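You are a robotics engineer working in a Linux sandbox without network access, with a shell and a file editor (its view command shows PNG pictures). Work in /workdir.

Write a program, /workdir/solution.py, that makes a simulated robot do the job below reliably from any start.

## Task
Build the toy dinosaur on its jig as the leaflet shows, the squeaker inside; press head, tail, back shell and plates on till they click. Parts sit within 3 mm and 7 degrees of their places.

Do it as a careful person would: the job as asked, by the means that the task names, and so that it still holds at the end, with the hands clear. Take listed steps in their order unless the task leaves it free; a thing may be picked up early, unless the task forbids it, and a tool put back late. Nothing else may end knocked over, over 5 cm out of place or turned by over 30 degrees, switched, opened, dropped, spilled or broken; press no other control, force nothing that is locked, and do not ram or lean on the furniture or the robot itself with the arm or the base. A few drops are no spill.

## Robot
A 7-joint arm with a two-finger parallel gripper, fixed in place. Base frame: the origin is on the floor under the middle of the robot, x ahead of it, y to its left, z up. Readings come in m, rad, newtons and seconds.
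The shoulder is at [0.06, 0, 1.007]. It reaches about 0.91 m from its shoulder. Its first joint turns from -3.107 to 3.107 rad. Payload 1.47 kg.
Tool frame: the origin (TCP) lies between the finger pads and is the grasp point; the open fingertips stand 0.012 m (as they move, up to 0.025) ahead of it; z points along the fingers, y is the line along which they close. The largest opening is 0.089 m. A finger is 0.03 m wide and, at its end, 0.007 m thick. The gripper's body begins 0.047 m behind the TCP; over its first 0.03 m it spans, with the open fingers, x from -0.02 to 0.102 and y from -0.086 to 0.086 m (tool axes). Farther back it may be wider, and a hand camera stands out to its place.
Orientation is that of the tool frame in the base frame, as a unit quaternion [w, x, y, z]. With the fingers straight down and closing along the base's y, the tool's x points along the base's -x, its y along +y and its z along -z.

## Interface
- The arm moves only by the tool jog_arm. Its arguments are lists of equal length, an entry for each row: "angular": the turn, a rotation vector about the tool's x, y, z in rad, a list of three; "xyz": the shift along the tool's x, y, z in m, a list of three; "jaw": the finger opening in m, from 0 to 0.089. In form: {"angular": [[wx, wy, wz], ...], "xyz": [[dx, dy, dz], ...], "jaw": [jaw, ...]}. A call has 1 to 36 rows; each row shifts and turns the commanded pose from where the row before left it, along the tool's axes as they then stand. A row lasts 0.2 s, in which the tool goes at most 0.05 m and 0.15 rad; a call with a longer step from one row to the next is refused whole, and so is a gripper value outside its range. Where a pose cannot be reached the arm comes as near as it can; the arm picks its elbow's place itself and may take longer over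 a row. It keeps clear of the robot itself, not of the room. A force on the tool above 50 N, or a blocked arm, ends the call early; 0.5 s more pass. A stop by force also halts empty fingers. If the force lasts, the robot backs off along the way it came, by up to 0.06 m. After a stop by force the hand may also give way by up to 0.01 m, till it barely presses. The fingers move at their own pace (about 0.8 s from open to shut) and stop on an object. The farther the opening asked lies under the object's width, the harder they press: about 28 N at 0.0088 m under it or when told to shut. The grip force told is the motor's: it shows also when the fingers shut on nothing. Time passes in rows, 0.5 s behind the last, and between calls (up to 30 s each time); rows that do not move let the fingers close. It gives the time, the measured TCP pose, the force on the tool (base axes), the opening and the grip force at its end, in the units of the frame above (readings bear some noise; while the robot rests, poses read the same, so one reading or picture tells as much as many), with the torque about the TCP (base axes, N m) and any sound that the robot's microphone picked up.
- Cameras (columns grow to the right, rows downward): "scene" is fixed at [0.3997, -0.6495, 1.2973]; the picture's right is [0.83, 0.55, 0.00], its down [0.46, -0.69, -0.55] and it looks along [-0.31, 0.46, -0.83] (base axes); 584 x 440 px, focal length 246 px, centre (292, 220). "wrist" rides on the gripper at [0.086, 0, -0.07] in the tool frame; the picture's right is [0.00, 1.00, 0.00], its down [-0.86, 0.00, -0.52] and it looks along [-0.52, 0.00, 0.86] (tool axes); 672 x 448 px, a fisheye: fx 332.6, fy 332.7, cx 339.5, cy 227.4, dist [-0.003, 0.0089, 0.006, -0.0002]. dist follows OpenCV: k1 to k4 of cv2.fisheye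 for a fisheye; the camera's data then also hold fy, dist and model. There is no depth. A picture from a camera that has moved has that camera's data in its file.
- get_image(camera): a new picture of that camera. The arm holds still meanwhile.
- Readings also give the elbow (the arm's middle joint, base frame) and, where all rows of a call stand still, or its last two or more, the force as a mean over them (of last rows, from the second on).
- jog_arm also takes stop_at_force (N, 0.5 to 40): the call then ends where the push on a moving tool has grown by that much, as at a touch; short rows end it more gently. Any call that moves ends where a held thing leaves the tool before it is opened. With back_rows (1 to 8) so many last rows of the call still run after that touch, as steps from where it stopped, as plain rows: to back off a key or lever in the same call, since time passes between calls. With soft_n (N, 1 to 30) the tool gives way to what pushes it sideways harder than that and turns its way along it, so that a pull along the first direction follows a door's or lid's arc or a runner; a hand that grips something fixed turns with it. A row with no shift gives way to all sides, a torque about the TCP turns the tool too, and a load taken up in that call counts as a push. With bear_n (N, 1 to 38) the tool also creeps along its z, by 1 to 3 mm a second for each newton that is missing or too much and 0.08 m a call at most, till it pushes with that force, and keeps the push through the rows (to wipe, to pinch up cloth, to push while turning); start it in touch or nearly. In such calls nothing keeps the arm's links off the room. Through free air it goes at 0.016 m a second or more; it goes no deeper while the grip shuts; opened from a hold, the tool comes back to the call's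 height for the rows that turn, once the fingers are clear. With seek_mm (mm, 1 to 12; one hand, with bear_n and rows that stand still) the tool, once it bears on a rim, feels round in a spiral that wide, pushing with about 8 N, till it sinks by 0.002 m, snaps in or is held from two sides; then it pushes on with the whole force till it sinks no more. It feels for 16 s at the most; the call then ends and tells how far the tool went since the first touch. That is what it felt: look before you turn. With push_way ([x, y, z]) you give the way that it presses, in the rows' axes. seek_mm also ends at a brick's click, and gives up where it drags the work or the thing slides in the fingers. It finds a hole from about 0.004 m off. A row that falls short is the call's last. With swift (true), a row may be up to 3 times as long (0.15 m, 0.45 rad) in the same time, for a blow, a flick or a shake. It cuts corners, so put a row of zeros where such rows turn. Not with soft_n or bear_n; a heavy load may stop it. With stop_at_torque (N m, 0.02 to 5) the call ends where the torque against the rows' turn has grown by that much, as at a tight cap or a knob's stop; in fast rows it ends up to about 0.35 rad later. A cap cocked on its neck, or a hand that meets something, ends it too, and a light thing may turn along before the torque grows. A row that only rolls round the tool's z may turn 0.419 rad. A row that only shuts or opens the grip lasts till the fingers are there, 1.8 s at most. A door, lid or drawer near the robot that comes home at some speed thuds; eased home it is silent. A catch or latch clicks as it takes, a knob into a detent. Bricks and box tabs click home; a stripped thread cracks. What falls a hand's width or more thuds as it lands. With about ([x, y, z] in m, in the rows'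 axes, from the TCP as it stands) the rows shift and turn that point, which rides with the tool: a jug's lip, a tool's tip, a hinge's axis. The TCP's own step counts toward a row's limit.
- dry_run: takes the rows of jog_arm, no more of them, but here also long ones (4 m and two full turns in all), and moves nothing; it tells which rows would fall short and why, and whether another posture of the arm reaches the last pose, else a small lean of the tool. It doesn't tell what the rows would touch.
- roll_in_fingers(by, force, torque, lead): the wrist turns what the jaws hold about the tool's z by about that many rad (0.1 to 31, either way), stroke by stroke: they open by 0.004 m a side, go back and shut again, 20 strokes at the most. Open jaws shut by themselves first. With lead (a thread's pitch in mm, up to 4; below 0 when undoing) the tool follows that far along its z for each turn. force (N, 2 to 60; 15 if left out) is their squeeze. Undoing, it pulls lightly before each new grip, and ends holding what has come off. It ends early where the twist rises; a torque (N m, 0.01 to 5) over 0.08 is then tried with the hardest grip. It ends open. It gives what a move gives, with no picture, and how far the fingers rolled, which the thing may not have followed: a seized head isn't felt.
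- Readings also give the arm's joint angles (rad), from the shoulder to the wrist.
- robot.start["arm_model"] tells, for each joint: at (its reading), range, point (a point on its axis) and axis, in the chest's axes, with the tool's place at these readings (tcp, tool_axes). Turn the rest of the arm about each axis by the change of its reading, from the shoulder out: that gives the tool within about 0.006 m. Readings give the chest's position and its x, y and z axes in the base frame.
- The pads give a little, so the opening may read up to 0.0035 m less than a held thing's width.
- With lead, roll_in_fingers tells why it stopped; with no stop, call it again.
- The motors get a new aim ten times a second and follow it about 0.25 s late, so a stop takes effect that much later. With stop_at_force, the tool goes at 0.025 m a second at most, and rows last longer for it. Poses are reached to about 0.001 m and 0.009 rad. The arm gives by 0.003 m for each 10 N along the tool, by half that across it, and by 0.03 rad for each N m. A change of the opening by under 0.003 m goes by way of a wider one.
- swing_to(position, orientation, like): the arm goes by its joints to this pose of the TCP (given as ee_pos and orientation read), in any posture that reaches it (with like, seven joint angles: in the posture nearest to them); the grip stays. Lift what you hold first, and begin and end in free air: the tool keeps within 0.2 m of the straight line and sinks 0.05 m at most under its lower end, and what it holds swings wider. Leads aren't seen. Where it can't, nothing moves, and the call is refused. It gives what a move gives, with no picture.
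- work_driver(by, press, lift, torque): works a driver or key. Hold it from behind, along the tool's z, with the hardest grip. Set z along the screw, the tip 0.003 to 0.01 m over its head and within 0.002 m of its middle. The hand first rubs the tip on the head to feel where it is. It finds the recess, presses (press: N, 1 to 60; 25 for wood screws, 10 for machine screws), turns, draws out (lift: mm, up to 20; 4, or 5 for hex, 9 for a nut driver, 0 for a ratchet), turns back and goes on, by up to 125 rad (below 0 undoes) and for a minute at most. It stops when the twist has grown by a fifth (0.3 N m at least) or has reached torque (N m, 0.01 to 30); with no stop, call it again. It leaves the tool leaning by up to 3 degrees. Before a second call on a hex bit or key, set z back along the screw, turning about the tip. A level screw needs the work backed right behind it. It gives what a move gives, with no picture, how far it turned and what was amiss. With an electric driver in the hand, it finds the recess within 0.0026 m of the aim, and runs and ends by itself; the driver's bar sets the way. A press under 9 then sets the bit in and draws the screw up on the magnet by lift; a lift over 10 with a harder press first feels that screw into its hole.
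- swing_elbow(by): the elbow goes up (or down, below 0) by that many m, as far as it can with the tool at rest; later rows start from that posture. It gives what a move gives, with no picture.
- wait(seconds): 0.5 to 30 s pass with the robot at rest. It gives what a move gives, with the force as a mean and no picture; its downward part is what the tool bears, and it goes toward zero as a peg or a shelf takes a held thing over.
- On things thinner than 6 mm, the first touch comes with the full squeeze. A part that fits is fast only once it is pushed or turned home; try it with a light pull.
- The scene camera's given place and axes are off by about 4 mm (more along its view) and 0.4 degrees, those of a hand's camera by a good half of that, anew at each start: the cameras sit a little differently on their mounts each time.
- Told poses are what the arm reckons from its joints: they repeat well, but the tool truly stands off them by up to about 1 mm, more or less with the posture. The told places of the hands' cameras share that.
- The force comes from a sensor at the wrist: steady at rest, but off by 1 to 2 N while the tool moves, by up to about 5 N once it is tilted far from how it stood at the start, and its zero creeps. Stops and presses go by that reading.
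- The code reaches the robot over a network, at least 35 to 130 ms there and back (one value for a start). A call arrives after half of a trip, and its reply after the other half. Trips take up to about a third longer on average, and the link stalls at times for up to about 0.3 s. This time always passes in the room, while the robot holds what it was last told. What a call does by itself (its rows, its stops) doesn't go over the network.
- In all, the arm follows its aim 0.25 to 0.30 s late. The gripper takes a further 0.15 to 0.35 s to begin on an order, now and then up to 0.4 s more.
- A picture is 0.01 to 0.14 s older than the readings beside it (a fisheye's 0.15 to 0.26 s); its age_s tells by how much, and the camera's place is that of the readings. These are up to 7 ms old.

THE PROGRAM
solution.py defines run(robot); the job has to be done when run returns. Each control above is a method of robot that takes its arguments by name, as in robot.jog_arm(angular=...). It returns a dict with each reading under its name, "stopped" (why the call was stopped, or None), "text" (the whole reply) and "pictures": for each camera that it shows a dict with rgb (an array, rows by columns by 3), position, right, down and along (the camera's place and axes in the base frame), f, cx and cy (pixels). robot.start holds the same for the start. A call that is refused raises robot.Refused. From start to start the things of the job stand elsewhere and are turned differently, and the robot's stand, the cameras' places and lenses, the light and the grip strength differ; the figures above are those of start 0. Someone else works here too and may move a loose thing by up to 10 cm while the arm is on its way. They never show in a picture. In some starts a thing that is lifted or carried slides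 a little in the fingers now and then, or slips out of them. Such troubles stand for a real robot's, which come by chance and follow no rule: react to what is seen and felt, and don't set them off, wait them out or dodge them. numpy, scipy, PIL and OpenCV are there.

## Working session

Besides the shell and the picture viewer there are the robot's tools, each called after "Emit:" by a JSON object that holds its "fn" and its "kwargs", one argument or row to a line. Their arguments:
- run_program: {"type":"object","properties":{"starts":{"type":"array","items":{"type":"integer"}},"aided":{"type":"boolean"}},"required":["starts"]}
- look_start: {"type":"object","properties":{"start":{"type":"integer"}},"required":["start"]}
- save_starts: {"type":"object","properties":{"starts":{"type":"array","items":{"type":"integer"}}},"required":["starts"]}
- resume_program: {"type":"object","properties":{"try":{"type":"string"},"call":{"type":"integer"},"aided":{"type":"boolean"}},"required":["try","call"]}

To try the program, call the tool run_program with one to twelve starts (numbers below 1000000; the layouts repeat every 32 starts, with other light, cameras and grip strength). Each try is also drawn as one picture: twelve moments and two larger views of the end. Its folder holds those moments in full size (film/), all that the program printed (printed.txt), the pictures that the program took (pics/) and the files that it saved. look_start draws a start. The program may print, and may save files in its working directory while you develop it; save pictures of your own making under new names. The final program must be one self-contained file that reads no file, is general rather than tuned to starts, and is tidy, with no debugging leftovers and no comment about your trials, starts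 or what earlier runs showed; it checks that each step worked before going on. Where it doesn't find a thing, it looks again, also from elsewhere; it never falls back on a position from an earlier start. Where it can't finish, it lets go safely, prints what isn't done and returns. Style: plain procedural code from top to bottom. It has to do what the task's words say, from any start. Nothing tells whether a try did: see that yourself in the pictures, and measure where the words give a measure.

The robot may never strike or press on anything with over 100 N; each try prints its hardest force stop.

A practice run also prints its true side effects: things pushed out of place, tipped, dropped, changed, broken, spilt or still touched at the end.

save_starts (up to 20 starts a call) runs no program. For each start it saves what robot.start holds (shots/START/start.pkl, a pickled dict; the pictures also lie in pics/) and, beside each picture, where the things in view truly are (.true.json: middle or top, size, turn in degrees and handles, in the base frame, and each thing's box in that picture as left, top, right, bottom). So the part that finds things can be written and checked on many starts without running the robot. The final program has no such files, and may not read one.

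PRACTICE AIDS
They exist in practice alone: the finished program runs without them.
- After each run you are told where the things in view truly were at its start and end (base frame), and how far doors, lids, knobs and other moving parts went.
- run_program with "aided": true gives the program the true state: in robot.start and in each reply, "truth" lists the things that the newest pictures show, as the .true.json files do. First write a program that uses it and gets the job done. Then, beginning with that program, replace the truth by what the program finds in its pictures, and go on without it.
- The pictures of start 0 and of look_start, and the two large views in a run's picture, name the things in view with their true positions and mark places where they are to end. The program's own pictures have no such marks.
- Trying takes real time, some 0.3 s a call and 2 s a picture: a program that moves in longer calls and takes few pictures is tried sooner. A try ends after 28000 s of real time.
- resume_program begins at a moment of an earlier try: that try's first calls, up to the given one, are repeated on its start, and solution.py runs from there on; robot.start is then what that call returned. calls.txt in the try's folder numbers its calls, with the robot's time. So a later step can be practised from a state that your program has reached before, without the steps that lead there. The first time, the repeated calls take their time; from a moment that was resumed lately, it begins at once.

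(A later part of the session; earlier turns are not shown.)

```bash
cd /workdir && cat src/f_motion.py && cat dev/trace.py dev/an.py && ls; ls tries 2>/dev/null | tail -30
```

```text
# ---------------------------------------------------------------- moving

def note(reply):
    """Keeps what a reply tells of the arm, and counts the catches that snap shut or pop open."""
    if "orientation" in reply:
        w, x, y, z = reply["orientation"]
        state["tool"] = pose(reply["ee_pos"], Rotation.from_quat([x, y, z, w]).as_matrix())
        state["gap"], state["joints"] = reply["finger_gap"], np.array(reply["joint angles"])
    heard = str(reply.get("heard"))
    state["clicks"] = state.get("clicks", 0) + heard.count("snap") - heard.count("pop")
    return reply


def between(a, b, share):
    return pose(a[:3, 3] + share * (b[:3, 3] - a[:3, 3]), a[:3, :3] @ turn(share * turn_vector(inverse(a) @ b)))


def jog(poses, **options):
    """Leads the tool through these poses, a row for each."""
    steps = [inverse(a) @ b for a, b in zip([state["tool"]] + poses, poses)]
    return note(state["robot"].jog_arm(angular=[turn_vector(step).tolist() for step in steps],
                                       xyz=[step[:3, 3].tolist() for step in steps],
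                                       jaw=[float(state["jaw"])] * len(steps), **options))


def slide(T, stride=0.025, rest=0, **options):
    """Takes the tool straight to a pose, at most a stride in each row."""
    start = state["tool"]
    far, wide = np.linalg.norm(T[:3, 3] - start[:3, 3]), np.linalg.norm(turn_vector(inverse(start) @ T))
    rows = int(np.clip(np.ceil(max(far / stride, wide / 0.08)), 1, 36 - rest))
    return jog([between(start, T, (i + 1) / rows) for i in range(rows)] + [T] * rest, **options)


def set_jaw(opening):
    opening = np.clip(opening, 0, WIDE_OPEN)
    if opening != state["jaw"]:
        state["jaw"] = opening
        jog([state["tool"]])


def push_down(depth, force):
    """Lowers the tool slowly. Tells whether it met that much force on the way."""
    return bool(slide(shifted(state["tool"], -UP * depth), stride=0.003, stop_at_force=force)["stopped"])


def swing(T, joints):
    """Goes to a pose by the joints or, where the robot refuses that, by rows along the same way."""
    x, y, z, w = Rotation.from_matrix(T[:3, :3]).as_quat().tolist()
    try:
        reply = note(state["robot"].swing_to(position=T[:3, 3].tolist(), orientation=[w, x, y, z], like=joints.tolist()))
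    except state["robot"].Refused:
        rows = int(np.abs(joints - state["joints"]).sum() / 0.04) + 2
        way = [arm_at(passing)[0] for passing in np.linspace(state["joints"], joints, rows)[1:]] + [T]
        for piece in (way[first:first + 36] for first in range(0, len(way), 36)):
            reply = jog(piece)
            if reply["stopped"] or miss(piece[-1]) > 0.01:
                break
    return not reply["stopped"] and miss(T) < 0.004


def miss(T):
    """How far the tool is from a pose, a radian counting as 0.1 m."""
    return np.linalg.norm(state["tool"][:3, 3] - T[:3, 3]) + 0.1 * np.linalg.norm(turn_vector(inverse(state["tool"]) @ T))


def take_view():
    note(state["robot"].wait(seconds=0.5))
    picture = note(state["robot"].get_image(camera="wrist"))["pictures"]["wrist"]
    return make_view(picture, state["tool"], state["gap"])


def downward(azimuth):
    """The tool's axes with the fingers straight down and the camera toward this azimuth."""
    return turn(UP * azimuth) @ np.diag([1.0, -1.0, -1.0])


def bearing(point):
    return np.arctan2(point[1] - state["shoulder"][1], point[0] - state["shoulder"][0])


def aimed_at(point, distance, R):
    """The tool pose with these axes whose camera looks at the point from this far."""
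    camera = pose(R=R) @ state["mount"]
    return pose(point - distance * camera[:3, 2] - camera[:3, 3], R)


def posture_cost(posture):
    """Larger for postures near full reach, near a joint's end or with the wrist straight or over."""
    joints = posture["joints"]
    return (2 * ramp(-posture["spare"], -0.02, -0.002) + 2 * ramp(abs(joints[6]), 2.5, 3.0)
            + 2 * ramp(-abs(joints[5]), -0.35, -0.1) * ramp(abs(np.sin(joints[4])), 0.05, 0.3) + ramp(abs(joints[4]), 1.2, 2.5)
            + ramp(-joints[1], 0.55, 0.9) + 5 * ramp(joints[3], 2.7, 2.95))


def nearest_posture(T, joints):
    return min(postures(T), key=lambda posture: np.abs(posture["joints"] - joints).sum(), default=None)


def carried_cloud():
    cloud, held = hand_cloud(state["gap"]), state["held"]
    return cloud if held is None else np.vstack([cloud, carry(held["in_hand"], held["shape"]["skin"][::4])])


def way_is_free(sky, cloud, a, b):
    for joints in np.linspace(a, b, int(np.abs(b - a).max() / 0.04) + 2):
        T, elbow, wrist = arm_at(joints)
        if headroom(sky, cloud, T, elbow, wrist) < -0.003 or np.linalg.norm((T[:3, 3] - state["shoulder"])[:2]) < 0.17:
            return False
    return True


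def route(sky, cloud, start, goal):
    """The lowest free way from one posture to another, as the postures to pass; None if there is none."""
    def raised(joints, lift, reach):
        T = arm_at(joints)[0]
        out = (T[:3, 3] - state["shoulder"]) * [1, 1, 0]
        for inward in np.linalg.norm(out) - min(reach, np.linalg.norm(out)) + np.array([0, 0.02, 0.05, 0.1]):
            posture = nearest_posture(shifted(T, lift * UP - inward * unit(out)), joints)
            if posture:
                return posture["joints"]
        return joints

    if way_is_free(sky, cloud, start, goal):
        return [goal]
    for lift, reach in ((0.03, 1), (0.06, 1), (0.05, 0.6), (0.1, 1), (0.1, 0.5), (0.16, 1), (0.16, 0.42), (0.3, 0.4)):
        a, b = raised(start, lift, reach), raised(goal, lift, reach)
        for stops in ([a, goal], [b, goal], [a, b, goal]):
            if all(way_is_free(sky, cloud, *leg) for leg in zip([start] + stops, stops)):
                return stops
    return None


def rise():
    """Takes the hand straight up into free air and, if it is close to a wall, away from that."""
    sky, cloud, (T, elbow, wrist) = skyline(but=[state["held"]]), carried_cloud(), arm_at(state["joints"])
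    inward = unit((state["table"][:3, 3] - T[:3, 3]) * [1, 1, 0])
    for away in np.outer((0, 0.01, 0.02, 0.04, 0.07), inward):
        lack = -headroom(sky, cloud, shifted(T, away), elbow + away, wrist + away)
        if lack < 0.5:
            break
    if 0.002 < lack < 0.5:
        slide(shifted(state["tool"], UP * min(lack + 0.004, 0.15)))
    if away.any():
        slide(shifted(state["tool"], away))


def travel(T, joints):
    """Takes the tool through free air to a pose in a given posture, from higher up if the elbow is swung aside. Tells whether it got there."""
    rise()
    sky, cloud = skyline(but=[state["held"]]), carried_cloud()
    for _ in range(3):
        stops = route(sky, cloud, state["joints"], joints) or route(cv2.erode(sky, np.ones((3, 3))), cloud, state["joints"], joints)
        if stops or abs(state["joints"][2]) < 0.3:
            break
        slide(shifted(state["tool"], UP * 0.06))
    for stop in stops or []:
        pieces = int(np.abs(stop - state["joints"])[:6].max() / 1.1) + 1
        for passing in np.linspace(state["joints"], stop, pieces + 1)[1:]:
            if not swing(T if np.allclose(passing, joints) else arm_at(passing)[0], passing):
                return False
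    return stops is not None


def screened(point, eye, group):
    return any(hidden(point[None], eye, carry(thing["T"], thing["shape"]["triangles"]))[0] for thing in group)


def look_at(point, earlier=(), distance=0.2, tilts=(0, 0.35, 0.7, 0.95), azimuth=None):
    """Takes a picture of a point from a free place nearby, from another side than the earlier views saw it."""
    sky, cloud, out = skyline(but=[state["held"]]), carried_cloud(), bearing(point)
    screens = things("leaflet") + (built() if height_map(built())[map_cells(point[None])][0] == 0 else [])
    options = []
    for tilt in tilts:
        for side in out + 0.5 * np.arange(-5, 6):
            R = turn(tilt * np.array([np.sin(out), -np.cos(out), 0])) @ downward(side)
            along = R @ state["mount"][:3, 2]
            alike = sum(6 * ramp(-np.arccos(np.clip(along @ unit(point - camera_of(view)[:3, 3]), -1, 1)), -0.6, 0) for view in earlier)
            aside = 0 if azimuth is None else 2 * abs(wrap(side - azimuth))
            for farther in (0, 0.04, 0.09) if along[2] < -0.6 else ():
                T = aimed_at(point, distance + farther, R)
                options += [(alike + aside + 2 * abs(tilt) + 30 * farther + posture_cost(posture)
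                             + 0.4 * np.abs(posture["joints"] - state["joints"]).max(), T, posture) for posture in postures(T)]
    tries = 0
    for cost, T, posture in sorted(options, key=lambda option: option[0]):
        eye = carry(T, state["mount"][:3, 3])
        if headroom(sky, cloud, T, posture["elbow"], posture["wrist"]) > 0 and not screened(point, eye, screens):
            if travel(T, posture["joints"]):
                return take_view()
            tries += 1
            if tries == 6:
                break
    return None


# dev tracing
import pickle, time
cv2.setNumThreads(1)
np.set_printoptions(precision=1,suppress=True,linewidth=220)
KIND={'figure jig':'jig','cream belly shell':'belly','dinosaur leg':'leg','black squeaker':'squeaker','dinosaur head':'head','dinosaur tail':'tail','teal back shell':'back','small red back plate':'small plate','medium red back plate':'medium plate','large red back plate':'large plate','white parts board':'board','tray of dinosaur shells':'tray','dinosaur leaflet':'leaflet'}
LOG={'views':[],'n':0,'t':0,'calls':-1}; TF=open('trace.txt','w')
def say(*a): print(f"{LOG['t']:.0f}s c{LOG['calls']} v{len(LOG['views'])}",*a,file=TF,flush=True)
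def brief(t): return None if not t else f"{t['kind']} {middle_of(t)*1000} q{t['quality']:.2f} L{np.degrees(lean(t['T'])):.0f}{' r%.0f'%np.degrees(roll_of(t['T'])) if t['kind'] in WAISTS and lean(t['T'])>0.2 else ''} h{np.degrees(heading(t['T'])):.0f}{'' if t['sure'] else ' UNSURE'}"
def slim(): return [{k:v for k,v in t.items() if k not in('shape','views')} for t in state['things']]
def wrapf(name,after=None,before=None):
    f=globals()[name]
    def g(*a,**k):
        pre=before(*a,**k) if before else None
        r=f(*a,**k)
        if after:
            m=after(r,pre,*a,**k)
            if m is not None: say(name,m)
        return r
    globals()[name]=g
def _n(r,pre,reply):
    LOG['t']=reply.get('time_s',LOG['t']); LOG['calls']+=1; LOG['last']=dict(LOG.get('last',{}),**{k:v for k,v in reply.items() if k!='pictures'})
    if reply.get('heard'): say('HEARD',reply['heard'])
    if reply.get('stopped') and 'changed by as much' not in reply['stopped']: say('STOPPED',reply['stopped'][:150])
wrapf('note',_n)
def _v(r,pre,picture,tool,gap):
    r['n']=len(LOG['views'])
    LOG['views'].append({'picture':dict(picture,rgb=cv2.imencode('.png',picture['rgb'])[1]),'tool':tool,'gap':gap,'joints':state['joints'],'things':slim(),'mount_fix':state['mount_fix'],'truth':LOG['last'].get('truth')})
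wrapf('make_view',_v)
def tdiff(t):
    tr=[x for x in (LOG['last'].get('truth') or []) if t and np.linalg.norm(middle_of(t)-x['centre'])<0.02 and KIND[x['name']] not in FOOTPRINTS]
    x=min(tr,key=lambda x:np.linalg.norm(middle_of(t)-x['centre']),default=None)
    return '' if x is None else f" truth {KIND[x['name']] if KIND[x['name']]!=t['kind'] else ''}{(middle_of(t)-x['centre'])*1000} L{x['tilt']}"
wrapf('calibrate',lambda r,p,v:f"{r} {brief(things('jig')[0])} mount {state['mount_fix'][:3,3]*1000}")
wrapf('inspect',lambda r,p,point,colour,reach=0.07:f"{colour.split()[0]} {point*1000} r{reach} -> {brief(r)} views {len(state['last_views'])}{tdiff(r)}")
def desc(p):
    if not p: return 'NONE'
    g=p['grip']; tl=lambda T:np.degrees(np.arccos(-T[2,2].clip(-1,1)))
    return f"{'STAGE-'+p['stop'].replace(' ','')+' ' if 'stop' in p else ''}c{p['cost']:.1f}(p{p['pick']['cost']:.1f} q{p['place']['cost']:.1f}) y{g['style']} s{g['pinch'][0]*1000:.0f} d{(tip_reach(g['width'])-g['pinch'][2])*1000:.0f} t{tl(p['pick']['tool']):.0f}/{tl(p['place']['tool']):.0f} m{(p['pick']['opening']-g['width'])*500:.0f}"
wrapf('plan_step',lambda r,p,part,goals:part['kind']+' '+desc(r))
wrapf('travel',lambda r,p,T,j:None if r else 'NOROUTE' if LOG['calls']==p else f"FAILED miss {miss(T)*1000:.1f} goal {T[:3,3]*1000} j {j} at {state['joints']}",lambda *a:LOG['calls'])
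wrapf('look_at',lambda r,p,point,*a,**k:None if r else f"NO VIEW {point*1000}")
wrapf('has_stayed',lambda r,p,part:None if r and np.linalg.norm(middle_of(part)-p)<0.001 else f"{r} {(middle_of(part)-p)*1000}",lambda part:middle_of(part))
wrapf('come_down',lambda r,p,tool,o:'FAILED at %.1f'%((state['tool'][2,3]-tool[2,3])*1000) if r is None else None if r is tool and miss(tool)<0.001 else f"floor {(r[2,3]-tool[2,3])*1000:.1f} miss {(state['tool'][:3,3]-r[:3,3])*1000}")
wrapf('pick_up',lambda r,p,part,g,pick:f"{r} gap {LOG.pop('shut',-1):.1f}/{g['width']*1000:.1f}")
def _m(r,pre,part,view,s):
    d=part['in_hand']@inverse(pre); m=carry(pre,part['shape']['middle'])
    LOG['m']=f"hand q{r:.2f} {(carry(d,m)-m)*1000} {np.degrees(turn_vector(d))}"
    T=state['tool']@part['in_hand']; LOG['m']+=tdiff(dict(part,T=T))
wrapf('measure_in_hand',_m,lambda part,v,s:part['in_hand'])
wrapf('aim',lambda r,p,part,goal,b:f"{LOG.get('m')} goal {None if r is None else (r[:3,3]-goal[:3,3])*1000}")
def _p(r,pre,d,f):
    h=state['held']; LOG['push']=LOG.get('push','')+f" {f}N:{(pre-state['tool'][2,3])*1000:.1f}{'' if r else '!'}"
wrapf('push_down',_p,lambda d,f:state['tool'][2,3])
def _s(r,pre,part,goal,seen,b): return f"{'FAILED' if r is None else 'ok'} short {short_of(part,goal if r is None else r)*1000:.1f} F{LOG['last']['force']}{LOG.pop('push','')}"
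wrapf('set_in',_s,lambda *a:LOG.pop('push',''))
wrapf('hover',lambda r,p,part,g,h,a=(0,0):None if r else f"BLOCKED h{h*1000:.0f} short {short_of(part,g)*1000-8:.1f} F{LOG['last']['force']}")
wrapf('deliver',lambda r,p,*a:None if r or state['gap']<0.003 else f"FAILED gap {state['gap']*1000:.1f}")
wrapf('give_up',lambda r,p,*a:'set down' if r else f"LOST {p['kind']}",lambda part:part)
wrapf('press',lambda r,p,part:f"{part['kind']} {state['clicks']>p}{LOG.pop('push','')}",lambda *a:(LOG.pop('push',''),state['clicks'])[1])
wrapf('plan_drag',lambda r,p,part:None if not r else f"{r['stroke']*1000} tilt {np.degrees(np.arccos(-r['tool'][2,2])):.0f} c{r['cost']:.1f}")
wrapf('stroke_over',lambda r,p,part,s:f"{LOG.pop('push','')} moved {LOG.pop('slid','')}",lambda *a:LOG.pop('push',''))
wrapf('slide',lambda r,p,T,**k:LOG.update(slid=f"{np.linalg.norm(state['tool'][:3,3]-p)*1000:.0f} F{LOG['last']['force']}") if k.get('bear_n') else None,lambda *a,**k:state['tool'][:3,3])
wrapf('set_jaw',lambda r,p,o:LOG.update(shut=state['gap']*1000) if o==0 else None)
wrapf('colour_shown',lambda r,p,*a:LOG.update(cs=r))
wrapf('sits',lambda r,p,part,place,v:None if r=='away' and not part['built'] else f"{place['kind']} {r}{'' if part['built'] else ' ADOPT'} {(inverse(goal_of(place))@part['T'])[:3,3]*1000} {np.degrees(wrap(heading(part['T'])-heading(goal_of(place)))) if place['kind'] not in ROUND else 0:.1f} cs{LOG.pop('cs',-1):.2f}")
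wrapf('locate',lambda r,p,b,v,s:'FAILED '+b[0]['kind'] if r is None else None)
wrapf('overview',lambda r,p,m:'')
wrapf('after_fall',lambda r,p,k:' | '.join(brief(t)+tdiff(t) for t in loose() if over_jig(middle_of(t))) or None)
class TimeUp(Exception): pass
def _limit(*a):
    if LOG['t']>globals().get('LIMIT',1700): raise TimeUp
wrapf('look_at',None,lambda *a,**k:_limit())
_run=run
def run(robot):
    LOG['start']={k:v for k,v in robot.start.items()}
    try: _run(robot)
    except TimeUp: print('TIME LIMIT')
    finally:
        say('END cpu',time.process_time(),'MB',__import__('resource').getrusage(0).ru_maxrss//1024,[(p['kind'],p['failures']) for p in state['places'] if p['failures']])
        LOG.update(table={k:state.get(k) for k in('table','table_size','walls')}); LOG.pop('last'); pickle.dump(LOG,open('log.pkl','wb'))
import sys,re,glob
def odd(l):
    w=l.split(); f=w[3] if len(w)>3 else ''
    q=re.search(r' q([0-9.]+) ',l)
    if f in('overview','calibrate'): return f=='overview' and int(w[2][1:])>6 or 'False' in l
    if f=='HEARD': return w[4]!='snap'
    if f=='inspect': return 'None' in l or 'UNSURE' in l or 'views 2' not in l or 'truth' not in l or re.search(r'truth [a-z]',l) or float(q.group(1))<0.62
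    if f=='plan_step': return 'NONE' in l or 'RAIL' in l or 'STAGE' in l or float(re.search(r' c([0-9.]+)\(',l).group(1))>3
    if f=='LAYOUT' or f=='has_stayed' and 'True' in l: return False
    if f=='come_down': return 'FAILED' in l
    if f=='pick_up': return 'False' in l
    if f=='aim':
        v=[[float(x) for x in g.split()] for g in re.findall(r'\[([^\]]*)\]',l)]
        return 'None' in l or float(q.group(1))<0.5 or max(map(abs,v[0]))>3.5 or max(map(abs,v[1]))>5 or max(map(abs,v[-1]))>2 or (len(v)==4 and max(map(abs,v[2][:2]))>3)
    if f=='set_in': return 'FAILED' in l or l.count('3N')>1
    if f=='press': return 'False' in l or 'plate' in l
    if f=='sits': return 'home' not in l
    return True
run=sys.argv[1]
for s in sys.argv[2:]:
    lines=open(glob.glob(f'/workdir/runs/{run}_start{s}/trace.txt')[0]).read().splitlines(); print('==',s); last=None; cur=''; shown=''
    for l in lines:
        if ' plan_step ' in l: cur=l
        if odd(l):
            k=' '.join(l.split()[3:])
            if cur and cur!=shown and l!=cur and 'inspect' not in l: print('  (',' '.join(cur.split()[4:]),')')
            if 'inspect' not in l: shown=cur
            if k!=last: print(re.sub(r'\[ ','[',re.sub(r' +',' ',l))[:170])
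            last=k
__pycache__
dev
mk.sh
pics
runs
shots
show.sh
solution.py
src
src_v1
src_v2
src_v3
src_v4
start0
truth.py
```

```bash
cd /workdir && cat src/g_survey.py src/h_parts.py
```

```text
# ---------------------------------------------------------------- finding the table and the big things on it

def seen_from_above(views, images, grid):
    """Each view's image laid onto a grid of points, and where the view shows those points."""
    places = [pixels(view, grid) for view in views]
    shown = np.array([sample(view["open"], uv) > 0.99 for view, uv in zip(views, places)], np.float32)
    return np.array([sample(image, uv) for image, uv in zip(images, places)]) * shown, shown


def colour_from_above(views, colour, grid):
    layers, shown = seen_from_above(views, [view["maps"][colour] for view in views], grid)
    return layers.sum(0) / np.maximum(shown.sum(0), 1)


def find_table(views):
    """Fits a rectangle to the mat; its x points away from the robot."""
    grid = map_points(z=state["table_height"])
    mat = (colour_from_above(views, "mat", grid) > 0.5).astype(np.uint8)
    count, labels = cv2.connectedComponents(cv2.morphologyEx(mat, cv2.MORPH_OPEN, np.ones((7, 7))))
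    if count < 2:
        return False
    sizes = np.bincount(labels.ravel())[1:]
    points = grid[np.isin(labels, 1 + np.flatnonzero(sizes > 0.15 * sizes.max()))]
    (x, y), size, angle = cv2.minAreaRect(points[:, :2].astype(np.float32))
    yaw = np.radians(angle) + (np.pi / 2 if size[0] > size[1] else 0)
    yaw += np.pi if np.cos(yaw - bearing((x, y))) < 0 else 0
    state.update(table=flat_pose(x, y, state["table_height"], yaw), table_size=np.sort(size) / 2)
    walled = beyond_table(grid.reshape(-1, 3)).reshape(grid.shape[:2]) > -0.005
    state["walls"] = np.where(walled, 3.0, state["table_height"]).astype(np.float32)
    return True


def on_table(points, border=0.02):
    return np.all(np.abs(carry(inverse(state["table"]), points)[..., :2]) < state["table_size"] - border, -1)


def turned_grid(reach, cell, yaw):
    """The coordinates (mm) of a square of cells, in axes that are turned by yaw."""
    return (map_points(cell, 2 * int(reach / cell) + 1) @ turn(UP * yaw) / MM).transpose(2, 0, 1)[:2]


def correlate(layer, kernel):
    return cv2.filter2D(layer, -1, kernel.astype(np.float32), borderType=cv2.BORDER_CONSTANT)


def match_footprint(kind, views):
    """Where on the table a big thing's footprint fits best."""
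    grid = map_points(CELL, 290, state["table"][:2, 3], state["table_height"] + (0 if kind == "leaflet" else 0.01))
    bare = floor_under(grid.reshape(-1, 3)).reshape(grid.shape[:2]) == state["table_height"]
    layers = {colour: colour_from_above(views, colour, grid) * (on_table(grid) & bare) for colour, _, _ in FOOTPRINTS[kind]}
    best = (0, None)
    for yaw in np.radians(np.arange(0, 360 if kind == "leaflet" else 180, 3)):
        x, y = turned_grid(1.2 * MM * max(outer[0] for _, outer, _ in FOOTPRINTS[kind]) + 0.01, CELL, yaw)
        score = 1
        for colour, *oblongs in FOOTPRINTS[kind]:
            outer, inner = (ramp(np.minimum(a - np.abs(x), b - np.abs(y - middle)), -2.5, 2.5) * (a > 0) for a, b, middle in oblongs)
            score = score * correlate(layers[colour], outer * (1 - inner) / np.sum(outer * (1 - inner)))
        if score.max() > best[0]:
            place = grid.reshape(-1, 3)[score.argmax()]
            best = (score.max(), flat_pose(place[0], place[1], state["table_height"], yaw))
    return best


def fit_flat(kind, T, views, doubt=0.006):
    """Fits a thing that stands flat on the table. Returns its pose and the fit's quality."""
    shape = state["shapes"][kind]
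    motion, quality = fit([(shape, T)], views, [doubt, doubt, 1e-4, 1e-4, 1e-4, 8 * doubt])
    return motion @ T, quality


def reversed_ends(kind, T):
    """The pose in which a part looks nearly the same but has its mark at the other end."""
    if kind in ROUND:
        return T @ pose(2 * state["shapes"][kind]["middle"], turn([np.pi, 0, 0]))
    return T @ flat_pose(0, 0, 0, np.pi)


def mark_seen(kind, T, views):
    """Above 0 where the views show the mark at its place, below 0 where they show that place plain."""
    place, radius, image = MARKS[kind]
    disc = np.array([(x, y, 0) for x in range(-4, 5) for y in range(-4, 5) if x * x + y * y <= 17])
    spots, votes = carry(T, (place + disc * radius / 4) * MM), [0.0]
    for view in views:
        eye, uv = camera_of(view)[:3, 3], pixels(view, spots)
        facing = unit(eye - spots.mean(0)) @ T[:3, 2]
        free = (sample(view["open"], uv) > 0.99) & ~hidden(spots + 2 * MM * T[:3, 2], eye, carry(T, state["shapes"][kind]["triangles"]))
        if facing > 0.25 and free.mean() > 0.7:
            low, high = np.percentile(sample(view[image], uv)[free], (30, 92))
            votes.append(min(2 * facing, 1) * np.clip((high - low) / MARK_CONTRAST - 1, -1, 1))
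    return sum(votes)


def right_way_round(kind, T, views):
    """The pose with the mark at the end where it shows, and how sure that is."""
    vote = mark_seen(kind, T, views) - mark_seen(kind, reversed_ends(kind, T), views)
    return (T if vote >= 0 else reversed_ends(kind, T)), abs(vote)


def find_big_things(views):
    """Finds the leaflet, the tray, the parts board and the jig."""
    state["things"] = things(but=things(*FOOTPRINTS))
    for kind in FOOTPRINTS:
        score, T = match_footprint(kind, views)
        if score > 0.45:
            fits = [fit_flat(kind, T @ flat_pose(0, 0, 0, yaw), views) for yaw in ((0, np.pi) if kind == "board" else (0,))]
            T, quality = max(fits, key=lambda found: found[1])
            state["things"].append(new_thing(kind, right_way_round(kind, T, views)[0] if kind == "jig" else T, quality))


def overlook(azimuth, tilt):
    """The tool's pose and posture for a view over the table from high up, near the robot."""
    out = np.array([np.cos(azimuth), np.sin(azimuth), 0])
    place = state["shoulder"] + 0.42 * out + UP * (0.36 - SHOULDER_HEIGHT)
    T = pose(place, turn(tilt * np.cross(out, UP)) @ downward(azimuth))
    return T, min(postures(T), key=lambda posture: abs(posture["joints"][4]))["joints"]


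def overview(move):
    """Pictures of the whole table, taken from above everything on it."""
    middle, views = bearing(state["table"][:3, 3]), []
    way = 1 if bearing(state["tool"][:3, 3]) < middle else -1
    for offset, tilt in ((-0.85, 0.65), (-0.3, 0.85), (0.3, 0.5), (0.85, 0.7)):
        move(*overlook(middle + way * offset, tilt))
        views.append(take_view())
    return views


def first_look():
    """Finds the table from high up, before anything is known of what stands on it. Returns the pictures."""
    slide(shifted(state["tool"], UP * max(0.0, state["table_height"] + 0.36 - state["tool"][2, 3])))
    for azimuth in np.multiply((0.6, 0, -1), bearing(state["tool"][:3, 3])):
        swing(*overlook(azimuth, 0.75))
        views = [take_view()]
        if find_table(views):
            views += overview(swing)
            find_table(views)
            return views
    return []


def calibrate(views):
    """Corrects the camera's mount, and the jig's pose with it, from views of the jig from several sides."""
    jig = things("jig")[0]
    for widths in ((9, 6, 4, 3, 2), (2, 1.5, 1, 1)):
        motion, jig["quality"] = fit(members([jig]), views, [0.006, 0.006, 0.001, 1e-4, 1e-4, 0.03], widths=widths, calibrate=True)
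        jig["T"] = motion @ jig["T"]
    state["calibrated"] = jig["quality"] > 0.55
    return state["calibrated"]


# ---------------------------------------------------------------- finding the loose parts

def draw(mask, outlines, value):
    for outline in outlines:
        cv2.fillConvexPoly(mask, cv2.convexHull(np.round(16 * outline).astype(np.int32)), value, cv2.LINE_8, 4)
    return mask


def without(view, group, colour):
    """The view with those pixels left out in which these things hide the table or show this colour."""
    outlines = []
    for thing in group:
        if thing["kind"] == "leaflet":
            outlines.append(skin_of(thing))
        elif thing["shape"]["colour"] == colour or colour == "black" and thing["kind"] == "leg" and thing["built"]:
            outlines += [carry(thing["T"], slab) for slab in thing["shape"]["slabs"]]
        elif colour == "black" and thing["kind"] == "jig":
            outlines += [carry(thing["T"], turned([(16, 14), (16, 20)], x, y)[0] * MM) for x, y in LEG_SPOTS]
        elif colour == "red" and thing["kind"] in ("jig", "belly"):
            outlines.append(carry(thing["T"], oval(7, 7, MARKS[thing["kind"]][0][2], MARKS[thing["kind"]][0][0]) * MM))
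    covered = draw(np.zeros(view["open"].shape, np.uint8), [pixels(view, outline) for outline in outlines], 1)
    return dict(view, open=view["open"] * (1 - cv2.dilate(covered, np.ones((5, 5)))))


def patch_round(views, colour, spot, reach, cell):
    """One colour of each view, laid onto a level square round a spot."""
    grid = map_points(cell, 2 * int(reach / cell), spot[:2], spot[2])
    layers, shown = seen_from_above(views, [view["maps"][colour] for view in views], grid)
    return {"corner": grid[0, 0], "cell": cell, "layers": layers, "counted": 0.2 + 0.8 * shown,
            "eyes": [camera_of(view)[:3, 3] for view in views]}


def overlap(shape, T, patch, search):
    """How well a shape's silhouettes match a patch (0 to 1) after the best level shift, and the shifted pose."""
    corner, cell = patch["corner"], patch["cell"]
    steps, rim, both, either = int(search / cell), int(0.005 / cell), 0, 1e-6
    slabs = [carry(T, slab) for slab in shape["slabs"]]
    for eye, layer, counted in zip(patch["eyes"], patch["layers"], patch["counted"]):
        outlines = [((eye + (slab - eye) * (corner[2] - eye[2]) / (slab[:, 2:] - eye[2]) - corner) / cell)[:, 1::-1] for slab in slabs]
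        low, high = np.vstack(outlines).min(0).astype(int) - rim, np.vstack(outlines).max(0).astype(int) + rim + 2
        if low.min() < steps or high.max() + steps > len(layer):
            continue
        inside = draw(np.zeros((high - low)[::-1], np.float32), [outline - low for outline in outlines], 1)
        inside = (inside + cv2.erode(inside, cv2.getStructuringElement(cv2.MORPH_CROSS, (3, 3)))) / 2
        around = cv2.dilate(inside, np.ones((2 * rim + 1,) * 2)) - inside
        window = np.s_[low[1] - steps:high[1] + steps, low[0] - steps:high[0] + steps]
        both = both + cv2.matchTemplate(layer[window], inside, cv2.TM_CCORR)
        either = either + cv2.matchTemplate(counted[window], inside, cv2.TM_CCORR) + cv2.matchTemplate(layer[window], around, cv2.TM_CCORR)
    scores = np.zeros((2 * steps + 1,) * 2) + both / either
    best = np.unravel_index(scores.argmax(), scores.shape)
    return scores[best], shifted(T, np.append(np.subtract(best, steps) * cell, 0))


def resting(shape, R, spot, floor):
    """The pose of a part that is turned by R, has its middle over a spot and touches a floor."""
    return pose(np.append((spot - R @ shape["middle"])[:2], floor - np.min(shape["skin"] @ R[2])), R)


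def ways_to_lie(kind, odd):
    """The rotations in which a part commonly rests or, with odd, those in which it rests after a fall."""
    if kind in ROUND:
        ways = [(46, 0, 360, 30)] if odd else [(0, 0, 1, 1), (17, 0, 360, 45), (90, 0, 180, 15)]
    elif kind in PLATES:
        ways = ([(0, 111, 360, 15), (45, 0, 360, 20), (125, 0, 360, 20)] if odd else
                [(0, 0, 180, 15), (90, 0, 360, 15), (0, PLATE_EDGE, 360, 15)])
    else:
        yaws = 360 if kind in ("head", "tail") else 180
        ways = [(180, 0, yaws, 10), (90, 0, 360, 10), (-90, 0, yaws, 10)] if odd else [(0, 0, yaws, 10)]
        ways += [(152, 0, 360, 10)] if odd and kind == "back" else []
    return [[turn(UP * np.radians(yaw)) @ turn(np.radians([roll, pitch, 0])) for yaw in range(0, yaws, step)]
            for roll, pitch, yaws, step in ways]


def floors_near(spot):
    """The heights on which a part near this spot may stand: flat tops, the slots of the board's rail, and the toy."""
    near = spot + np.array([(x, y, 0) for x in (-0.015, 0, 0.015) for y in (-0.015, 0, 0.015)])
    flats, tops = floor_under(near), height_map(built())[map_cells(near)]
    slots = [thing["T"][2, 3] + 8 * MM for thing in things("board") if flats.max() > thing["T"][2, 3] + 17 * MM]
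    return np.unique(np.round(np.concatenate([flats, slots, np.round(tops[tops > 0] / 0.008) * 0.008]), 3))


def polish(shape, T, patch):
    """Turns and lifts a guessed part step by step for as long as its silhouettes match better."""
    best = overlap(shape, T, patch, 0)
    for size in (0.35, 0.15):
        for _ in range(5):
            pivot = pose(carry(best[1], shape["middle"]))
            steps = [sign * size * x for x in np.diag([0, 0, 0.02, 1, 1, 1])[2:] for sign in (1, -1)]
            better = max((overlap(shape, nudge(pivot, x) @ best[1], patch, 0.008) for x in steps), key=lambda match: match[0])
            if better[0] < best[0] + 0.005:
                break
            best = better
    return best


def guesses(kinds, views, spot, closely, odd):
    """The part that best explains the colour at a spot, for each kind and way of lying, the likeliest first."""
    def guess(kind, score, T, odd):
        return new_thing(kind, T, score + SIZE_BONUS.get(kind, 0) * ramp(score, 0.2, 0.5) - 0.05 * odd)

    found, leaders, floors = [], [], floors_near(spot)
    for kind in kinds:
        shape = state["shapes"][kind]
        cell, search = max(0.0008 if closely else 0.0012, shape["radius"] / 40), 0.7 * shape["radius"]
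        patch = patch_round(views, shape["colour"], spot, 2 * shape["radius"] + search + 0.03, cell)
        for rotations in ways_to_lie(kind, odd):
            matches = [max((overlap(shape, resting(shape, R, spot, floor), patch, search) for R in rotations),
                           key=lambda match: match[0]) for floor in floors]
            found += [guess(kind, *match, odd) for match in matches]
            leaders.append((max(found[-len(floors):], key=quality_of), patch))
    best = max(found, key=quality_of)
    if closely and best["quality"] > 0.3 and (best["quality"] < 0.68 + SIZE_BONUS.get(best["kind"], 0) or len(floors) > 1):
        for thing, patch in sorted(leaders, key=lambda leader: -leader[0]["quality"])[:4]:
            found.append(guess(thing["kind"], *polish(thing["shape"], thing["T"], patch), True))
    return sorted(found, key=quality_of, reverse=True)


def rests(part):
    """Whether a part neither floats or leans on nothing nor sinks into the toy or a flat top (but for the rail's slots)."""
    skin = skin_of(part)
    floors = floor_under(skin)
    slotted = np.where(floors > state["table_height"] + 17 * MM, state["table_height"] + 8 * MM, floors)
    others = surroundings(middle_of(part), loose(part["kind"]))[:, :3]
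    for thing in built() if part["kind"] not in ("belly", "back") and np.linalg.norm(middle_of(part) - middle_of(toy()[0])) < 0.2 else ():
        points = carry(inverse(part["T"]), skin_of(thing))
        for faces in (ConvexHull(slab).equations for slab in part["shape"]["slabs"]):
            if np.sum(np.max(points @ faces[:, :3].T + faces[:, 3], 1) < -3 * MM) > 8:
                return False
    stands = np.min(skin[:, 2] - floors) < 3.5 * MM and not (part["kind"] in WAISTS and 0.15 < lean(part["T"]) < 0.7)
    propped = np.any(cKDTree(skin).query(others, distance_upper_bound=4 * MM)[0] < 1)
    return np.mean(skin[:, 2] < slotted - 2.5 * MM) < 0.06 and (stands or propped)


def settled(shape, T):
    """The pose of a plate that lies quite flat on its face or its edge, if this pose is close to such a one."""
    middle, edge = carry(T, shape["middle"]), np.radians(PLATE_EDGE)
    for up in ((0, 1, 0), (0, -1, 0), (np.sin(edge), 0, np.cos(edge)), (-np.sin(edge), 0, np.cos(edge))):
        flat = resting(shape, turn(shortest_turn(T[:3, :3] @ up, UP)) @ T[:3, :3], middle, floor_under(middle[None])[0])
        if T[2, :3] @ up > 0.99 and np.abs(carry(flat, shape["points"]) - carry(T, shape["points"])).max() < 1.8 * MM:
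            return flat
    return T


def fit_part(guess, views, screens):
    """Fits a guessed part to the edges, as resting flat unless a leaning pose fits clearly better."""
    def attempt(T, doubt, widths=(5, 3, 2, 1.5, 1, 1)):
        motion, quality = fit([(shape, T)], views, doubt, widths=widths, screens=screens)
        return quality, motion @ T

    kind, shape, swing = guess["kind"], guess["shape"], 0.005 / guess["shape"]["radius"]
    anyhow = np.array([0.003, 0.003, 0.004, swing, swing, swing])
    flat, free = attempt(guess["T"], [0.003, 0.003, 0.0002, 1e-4, 1e-4, swing]), attempt(guess["T"], anyhow)
    for _ in range(2 if max(flat[0], free[0]) < 0.6 else 0):
        free = max(free, attempt(free[1], 2 * anyhow, (12, 9, 7, 5, 4, 3, 2, 1.5, 1, 1)), key=lambda match: match[0])
    quality, T = free if free[0] > flat[0] + 0.05 or 0.1 < lean(guess["T"]) < 1.5 else flat
    T = settled(shape, T) if kind in PLATES else T
    patch = patch_round(views, shape["colour"], carry(T, shape["middle"]), 2 * shape["radius"] + 0.02, max(0.0006, shape["radius"] / 60))
    return new_thing(kind, T, (quality + overlap(shape, T, patch, 0)[0]) * (0.5 if rests(dict(guess, T=T)) else 0.3))


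def in_sight(point, view):
    """Whether a view shows a point, with neither the hand, the leaflet nor the toy in the way."""
    return (sample(view["open"], pixels(view, point[None]))[0] > 0.99
            and not screened(point, camera_of(view)[:3, 3], things("leaflet") + toy()))


def recognise(kinds, views, spot, closely):
    """The part at a spot. Seen closely, it is fitted to its edges and told from its look-alikes."""
    screens, found, fitted = members(things("board", "tray") + toy()), [], []
    for odd in (False, True):
        new = guesses(kinds, views, spot, closely, odd)
        found = sorted(found + new, key=quality_of, reverse=True)
        if closely and found[0]["quality"] > 0.35:
            fitted += [fit_part(guess, views, screens) for guess in new[:6] if guess["quality"] > found[0]["quality"] - 0.15 - 0.1 * odd]
        if max(map(quality_of, fitted or found)) > 0.7:
            break
    likeness = {thing["kind"]: thing["quality"] for thing in found[::-1]}
    if not fitted:
        return dict(found[0], likeness=likeness)
    best = max(fitted, key=quality_of)
    best["sure"] = (best["quality"] > 0.6 and sum(in_sight(middle_of(best), view) for view in views) > 1
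                    and all(other["quality"] < best["quality"] - 0.04 for other in fitted if other["kind"] != best["kind"]))
    if best["kind"] in ROUND or best["kind"] in MARKS and lean(best["T"]) < 1:
        T, vote = right_way_round(best["kind"], best["T"], views)
        best = dict(best if T is best["T"] else fit_part(dict(best, T=T), views, screens), sure=best["sure"] and vote > 0.4)
    return dict(best, likeness=likeness, fitted=True)


def wanted(kinds):
    """How many places for these kinds of part are still empty."""
    return sum(place["part"] is None and place["kind"] in kinds for place in state["places"])


def colour_heat(views, colour, grid):
    """How strongly the views agree on a colour at each point of two stacked grids; the upper one needs them all."""
    layers, shown = seen_from_above(views, [view["maps"][colour] for view in views], grid)
    low, high = np.split(layers.sum(0) / np.maximum(shown.sum(0), min(len(views), 2)), 2)
    return cv2.GaussianBlur(np.vstack([low, (2 * high - 1).clip(0)]), (0, 0), 4 if colour == "cream" else 1)


def find_parts(views, middle, reach, closely, sought=None):
    """Brings what is known of the loose parts round a point up to date with these views. Returns the parts seen.

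    On the jig and on the toy, only the sought kind of part is looked for.
    """
    grid = np.vstack([map_points(0.003, 2 * int(reach / 0.003), middle[:2])] * 2)
    spots, seen = grid.reshape(-1, 3), []
    low, high = np.split(spots, 2)
    low[:, 2], high[:, 2] = floor_under(low) + 0.012, cv2.dilate(height_map(built()), np.ones((3, 3)))[map_cells(high)] + 0.01
    region = on_table(grid, 0.01) & (np.linalg.norm(grid[..., :2] - middle[:2], axis=2) < reach) & (grid[..., 2] > state["table_height"])
    at_toy = over_jig(grid) | (np.arange(len(grid)) >= len(grid) // 2)[:, None]
    for colour, kinds in sorted(PARTS_BY_COLOUR.items()):
        old, needed, new = loose(*kinds), [kind for kind in kinds if wanted([kind])], []
        left = [without(view, things(but=old), colour) for view in views]
        heat = colour_heat(left, colour, grid) * (region & (~at_toy | (sought in needed)))
        for _ in range(16 if needed else 0):
            spot = spots[heat.argmax()]
            if heat.max() < (0.2 if colour in ("red", "black") else 0.3):
                break
            showing = [view for view in left if sample(view["open"], pixels(view, spot[None]))[0] > 0.99] or left
            nearest = sorted(showing, key=lambda view: np.linalg.norm(camera_of(view)[:3, 3] - spot))[:4]
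            part = recognise([sought] if at_toy.flat[heat.argmax()] else needed, nearest, spot, closely)
            heat[np.linalg.norm(grid - spot, axis=2) < (0.05 if colour == "cream" else 0.014)] = 0
            least = 0.3 if not closely else 0.55 if over_jig(middle_of(part)) else 0.45
            if part["quality"] > least and on_table(middle_of(part), 0):
                new.append(part)
                left = [without(view, [part], colour) for view in left]
                heat[cKDTree(skin_of(part)[:, :2]).query(grid[..., :2], distance_upper_bound=0.012)[0] < 1] = 0
        for thing in old:
            place = middle_of(thing)
            same = [part for part in new if np.linalg.norm(place - middle_of(part)) < 0.5 * thing["shape"]["radius"] + 0.005]
            searched = np.linalg.norm((place - middle)[:2]) < reach - 0.01 and (thing["kind"] == sought or not over_jig(place))
            if same or searched and (sum(in_sight(place, view) for view in views) > 1 or closely and over_jig(place)):
                state["things"] = things(but=[thing])
            for part in same:
                part.update({key: thing[key] for key in ("looks", "stops", "failures")})
        if closely and sum(thing["sure"] for thing in loose(*kinds) + new) >= wanted(kinds):
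            new = [part for part in new if part["sure"] or part["quality"] > 0.6]
        state["things"] += new
        seen += new
    return seen


def inspect(point, kind, reach=0.07):
    """Looks for a kind of part at a place from close by, from more sides while the nearest one of its colour is in doubt."""
    set_jaw(WIDE_OPEN)
    views, part, colour = [], None, state["shapes"][kind]["colour"]
    for count in range(4):
        ends = None if part is None or part["kind"] not in ROUND or lean(part["T"]) < 1 else np.arctan2(*part["T"][1::-1, 2]) + np.pi * count
        view = look_at(point, views if ends is None else (), distance=0.13 + reach, azimuth=ends)
        views += [view] if view else []
        if count and views:
            seen = [thing for thing in find_parts(views, point, reach, True, kind) if thing["shape"]["colour"] == colour]
            part = min(seen, key=lambda thing: np.linalg.norm(middle_of(thing) - point), default=None)
            if part is None and count > 1 or part and part["sure"]:
                break
            point = point if part is None else middle_of(part)
    if part:
        part["looks"] += 1
    state.update(last_seen=part, last_views=views)
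    return part
```

```bash
cd /workdir && ls runs | tail -22 && python3 dev/an.py 032 226 | cut -c1-190 | tail -50; grep -n "come_down\|plan_step" runs/032_start246/trace.txt | tail -12 | cut -c1-200; cat dev/t8.py dev/vt.py; ls runs/032_start226 runs/032_start226/film
```

```text
029_start187
029_start188
029_start190
029_start191
030_start192
030_start193
030_start196
030_start197
030_start199
030_start200
030_start202
030_start204
030_start211
030_start214
031_start196
032_start226
032_start236
032_start238
032_start243
032_start246
032_start254
033_start236
== 226
375s c261 v55 plan_step head c3.2(p0.2 q1.5) y0 s8 d3 t30/30 m7
498s c352 v71 plan_step back c3.1(p0.5 q0.9) y0 s6 d2 t30/30 m7
  ( small plate c0.3(p0.1 q0.1) y0 s0 d5 t15/15 m7 )
582s c406 v79 HEARD thud, thud
585s c408 v79 FORCED DROP small plate [461. -93.9 898.2] 67/69 gap 0.0
587s c410 v79 give_up LOST small plate
  ( small plate c0.4(p0.2 q0.1) y0 s0 d5 t15/15 m7 )
647s c451 v88 FORCED DROP small plate [459.9 -108.3 894.4] 33/41 gap 0.0
649s c453 v88 give_up LOST small plate
681s c478 v96 plan_step small plate c10.7(p5.2 q0.9) y2.5 s-12 d2 t75/15 m7
699s c486 v97 come_down FAILED at 11.3
701s c488 v97 pick_up False gap 0.0/15.8
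713s c497 v99 plan_step small plate c10.7(p5.2 q0.9) y2.5 s-12 d2 t75/15 m7
713s c497 v99 plan_drag [-19.9 11.5 0. ] tilt 0 c2.4
733s c503 v99 stroke_over 3N:4.9 moved 21 F[1.9, -0.9, 3.6]
741s c510 v101 plan_step small plate c13.6(p8.1 q0.9) y2.5 s-12 d2 t75/15 m7
762s c518 v102 come_down FAILED at 11.1
764s c520 v102 pick_up False gap 0.0/15.8
776s c529 v104 plan_step small plate c13.6(p8.1 q0.9) y2.5 s-12 d2 t75/15 m7
797s c536 v105 come_down FAILED at 10.6
799s c538 v105 pick_up False gap -1.0/15.8
825s c554 v109 plan_step small plate c13.7(p8.2 q0.9) y2.5 s-12 d2 t75/15 m7
846s c562 v110 come_down FAILED at 10.9
848s c564 v110 pick_up False gap -1.0/15.8
860s c573 v112 plan_step small plate c13.6(p8.1 q0.9) y2.5 s-12 d2 t75/15 m7
880s c580 v113 come_down FAILED at 10.2
882s c582 v113 pick_up False gap -1.0/15.8
894s c591 v115 plan_step small plate c13.6(p8.1 q0.9) y2.5 s-12 d2 t75/15 m7
914s c598 v116 come_down FAILED at 10.5
917s c600 v116 pick_up False gap -1.0/15.8
922s c602 v116 END cpu 166.441673503 MB 350 [('small plate', 8.25)]
141:1049s c648 v130 plan_step medium plate c1.8(p0.1 q0.5) y0 s-3 d3 t15/15 m7
149:1099s c684 v137 plan_step large plate c0.9(p0.1 q0.6) y0 s-6 d9 t1/0 m7
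150:1114s c691 v138 come_down floor 0.0 miss [-0.7 -0.2 -0.2]
159:1155s c727 v145 plan_step medium plate c0.7(p0.0 q0.0) y0 s-8 d7 t0/0 m7
160:1167s c734 v146 come_down floor 0.0 miss [-0.3  0.2 -0.1]
173:1208s c766 v154 plan_step medium plate STAGE-slot c13.2(p4.5 q0.2) y2.5 s-12 d2 t75/15 m7
174:1227s c774 v155 come_down FAILED at 11.0
177:1242s c787 v157 plan_step medium plate STAGE-slot c13.2(p4.4 q0.2) y2.5 s-12 d2 t75/15 m7
181:1271s c800 v159 plan_step medium plate STAGE-slot c14.0(p4.0 q1.1) y2.5 s-12 d2 t60/30 m7
182:1294s c810 v160 come_down floor 0.7 miss [-0.3  0.4 -0.1]
188:1325s c834 v164 plan_step medium plate c1.2(p0.5 q0.1) y0 s-8 d7 t0/0 m7
189:1340s c841 v165 come_down floor 0.0 miss [-0.1 -0.2  0.4]
exec(open('/workdir/dev/vt.py').read())
def desc(p):
    if not p: return 'NONE'
    g=p['grip']; tl=lambda T:np.degrees(np.arccos(-T[2,2].clip(-1,1)))
    return f"{p.get('stop','')} c{p['cost']:.1f}(p{p['pick']['cost']:.1f} q{p['place']['cost']:.1f}) y{g['style']} s{g['pinch'][0]*1000:.0f} d{(tip_reach(g['width'])-g['pinch'][2])*1000:.0f} t{tl(p['pick']['tool']):.0f}/{tl(p['place']['tool']):.0f} m{(p['pick']['opening']-g['width'])*500:.0f}"
def restore(tag,ns):
    L=runlog(tag); V=[getview(L,n) for n in ns]
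    for t in things(): t.setdefault('stops',())
    for t in built():
        p=min((p for p in state['places'] if p['kind']==t['kind'] and not p['part']),key=lambda p:0 if t['kind'] not in PLATES+('leg',) else np.linalg.norm((things(p['on'])[0]['T']@p['offset'])[:3,3]-t['T'][:3,3])); p['part']=t
    return L,V
def truths(v,near,r=0.15): return [(KIND[x['name']],(np.array(x['centre'])*1000).round().tolist(),x['tilt']) for x in v['truth'] if np.linalg.norm(x['centre']-near)<r and KIND[x['name']] not in FOOTPRINTS]
if __name__=='__main__':
    L,V=restore('022_start8',[127,128]); t0=time.time(); seen=find_parts(V,np.array([.728,.345,.745]),0.07,True); print([brief(t) for t in seen],time.time()-t0)
    part=seen[-1]; print(desc(plan_step(part,[goal_of([p for p in state['places'] if not p['part']][0])])),time.time()-t0)
    L,V=restore('022_start5',[56,57]); t0=time.time(); print([brief(t) for t in find_parts(V,np.array([.464,.283,.75]),0.07,True)],time.time()-t0)
    import re
    l=[x for x in open('/workdir/runs/022_start29/trace.txt') if 'head' in x or 'inspect teal' in x]
    print(''.join(x[:130]+'\n' for x in l[4:12]))
import numpy as np, cv2, pickle, glob, sys, time
from scipy.spatial.transform import Rotation
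from scipy import ndimage
from scipy.optimize import least_squares
np.set_printoptions(precision=4,suppress=True,linewidth=200)
for f in sorted(glob.glob('/workdir/src/*.py')): exec(compile(open(f).read(),f,'exec'))
state.update(mount_fix=np.eye(4),mat=None,calibrated=False)
SH=build_shapes()
def loadview(f):
    r=pickle.load(open(f,'rb')); return make_view(r['pictures']['wrist'],pose(*r['pose']) if 'pose' in r else np.eye(4),r.get('gap',0.089))
def overlay(view,items,z=4,pad=12,box=None,match=None):
    lines=[contour(s,T,view,[o for o in items if o[1] is not T],spacing=2.0) for s,T in items]
    uv=np.vstack([l['uv'] for l in lines])
    if box is None:
        c=(uv.min(0)+uv.max(0))/2; h=(uv.max(0)-uv.min(0))/2+pad
    else: c=(uv.min(0)+uv.max(0))/2 if len(uv) else np.array([336,224]); h=np.array(box)/2
    lo=np.round(c-h); W,H=(2*h*z).astype(int)
    M=np.float32([[z,0,-lo[0]*z],[0,z,-lo[1]*z]])
    im=cv2.warpAffine(view['rgb'],M,(W,H),flags=cv2.INTER_CUBIC)
    for l in lines:
        for p,o in zip((l['uv']-lo)*z,l['outline']): cv2.circle(im,(int(round(p[0])),int(round(p[1]))),1,(255,255,0) if o else (255,0,255),-1)
    return im[::-1,::-1]
def mont(ims,cols,out='/workdir/pics/a.png'):
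    H=max(i.shape[0] for i in ims);W=max(i.shape[1] for i in ims)
    ims=[np.pad(i,((0,H-i.shape[0]),(0,W-i.shape[1]),(0,0))) for i in ims]
    while len(ims)%cols: ims.append(np.zeros_like(ims[0]))
    cv2.imwrite(out,np.vstack([np.hstack(ims[i:i+cols]) for i in range(0,len(ims),cols)])[:,:,::-1])
KIND={'figure jig':'jig','cream belly shell':'belly','dinosaur leg':'leg','black squeaker':'squeaker','dinosaur head':'head','dinosaur tail':'tail','teal back shell':'back','small red back plate':'small plate','medium red back plate':'medium plate','large red back plate':'large plate','white parts board':'board','tray of dinosaur shells':'tray','dinosaur leaflet':'leaflet'}
class FakeRobot: pass
def loadlog(f,tags=None):
    L=pickle.load(open(f,'rb')); r=FakeRobot(); r.start=L['start']
    global build_shapes
    keep=build_shapes; build_shapes=lambda: SH
    set_up(r); build_shapes=keep
    if state.get('mat') is None: state['mat']=mat_colour(L['start']['pictures']['wrist']['rgb'])
    views=[]
    for v in L['views']:
        if tags is None or v['tag'] in tags:
            w=make_view(v['picture'],v['tool'],v['gap']); w['tag']=v['tag']; views.append(w)
    return L,views
def over(s): return loadlog(glob.glob(f'/workdir/runs/01[678]_start{s}/log.pkl')[0])
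def compare(L,verbose=False,found=None):
    out=[]; P=[t for t in (found or things()) if t['kind'] not in FOOTPRINTS]; used=set()
    for t in L['truth']:
        k=KIND[t['name']]
        if k in FOOTPRINTS: continue
        d=[np.linalg.norm(middle_of(p)-t['centre']) for p in P]; i=int(np.argmin(d)) if d else -1
        if i<0 or d[i]>0.02: out.append(f"MISS {k} {t['centre']} tilt{t['tilt']}"); continue
        used.add(i); p=P[i]; tl=np.degrees(lean(p['T']))
        dy=np.degrees(wrap(heading(p['T'])-np.radians(t['yaw']+(180 if k in('belly','head') else 0))))
        if k in TWO_WAY or k=='belly': dy=(dy+90)%180-90
        if k in ROUND or t['tilt']>30: dy=0
        if verbose or p['kind']!=k or d[i]>0.008 or abs(tl-t['tilt'])>25 or p['quality']<0.55 or (abs(dy)>15 and k not in PLATES):
            out.append(f"{k}->{p['kind'] if p['kind']!=k else ''} q{p['quality']:.2f} {d[i]*1000:.0f}mm tilt{t['tilt']}/{tl:.0f} dy{dy:.0f}")
    out+=[f"EXTRA {p['kind']} {middle_of(p).round(3)} q{p['quality']:.2f}" for i,p in enumerate(P) if i not in used]
    return out
_LOGS={}
def runlog(tag):
    f=glob.glob(f'/workdir/runs/{tag}/log.pkl')[-1] if '_' in str(tag) else sorted(glob.glob(f'/workdir/runs/*_start{tag}/log.pkl'))[-1]
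    L=pickle.load(open(f,'rb')); r=FakeRobot(); r.start=L['start']
    global build_shapes
    keep=build_shapes; build_shapes=lambda: SH
    set_up(r); build_shapes=keep
    state.update(L['table']); state['calibrated']=True
    return L
def getview(L,n,restore=True):
    v=L['views'][n]; p=dict(v['picture'],rgb=cv2.imdecode(v['picture']['rgb'],1))
    if restore:
        state['mount_fix']=v['mount_fix']; state['things']=[dict({'fitted':False},**t,shape=SH[t['kind']]) for t in v['things']]
        state.update(tool=v['tool'],gap=v['gap'],joints=v['joints'])
    w=make_view(p,v['tool'],v['gap']); w['truth']=v.get('truth'); w['n']=n; return w
def crop(view,point,half=50,z=4,items=()):
    c=pixels(view,np.array([point],float))[0]; lo=np.round(c-half)
    im=cv2.warpAffine(view['rgb'],np.float32([[z,0,-lo[0]*z],[0,z,-lo[1]*z]]),(int(2*half*z),)*2,flags=cv2.INTER_CUBIC)
    for s,T in items:
        l=contour(s,T,view,[o for o in items if o[1] is not T],spacing=2.5)
        for p,o in zip((l['uv']-lo)*z,l['outline']): cv2.circle(im,(int(round(p[0])),int(round(p[1]))),1,(255,255,0) if o else (255,0,255),-1)
    im=np.ascontiguousarray(im[::-1,::-1]); cv2.putText(im,str(view.get('n','')),(4,16),0,0.55,(255,255,255),1)
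    return im
def brief(t): return None if not t else f"{t['kind']} {(middle_of(t)*1000).round(1)} q{t['quality']:.2f} L{np.degrees(lean(t['T'])):.0f} h{np.degrees(heading(t['T'])):.0f}{'' if t['sure'] else ' UNSURE'}"
runs/032_start226:
calls.txt
film
film.png
log.pkl
pics
printed.txt
solution.py
trace.txt

runs/032_start226/film:
00_0s.png
01_37s.png
02_92s.png
03_135s.png
04_169s.png
05_234s.png
06_293s.png
07_405s.png
08_505s.png
09_696s.png
10_818s.png
11_923s.png
```

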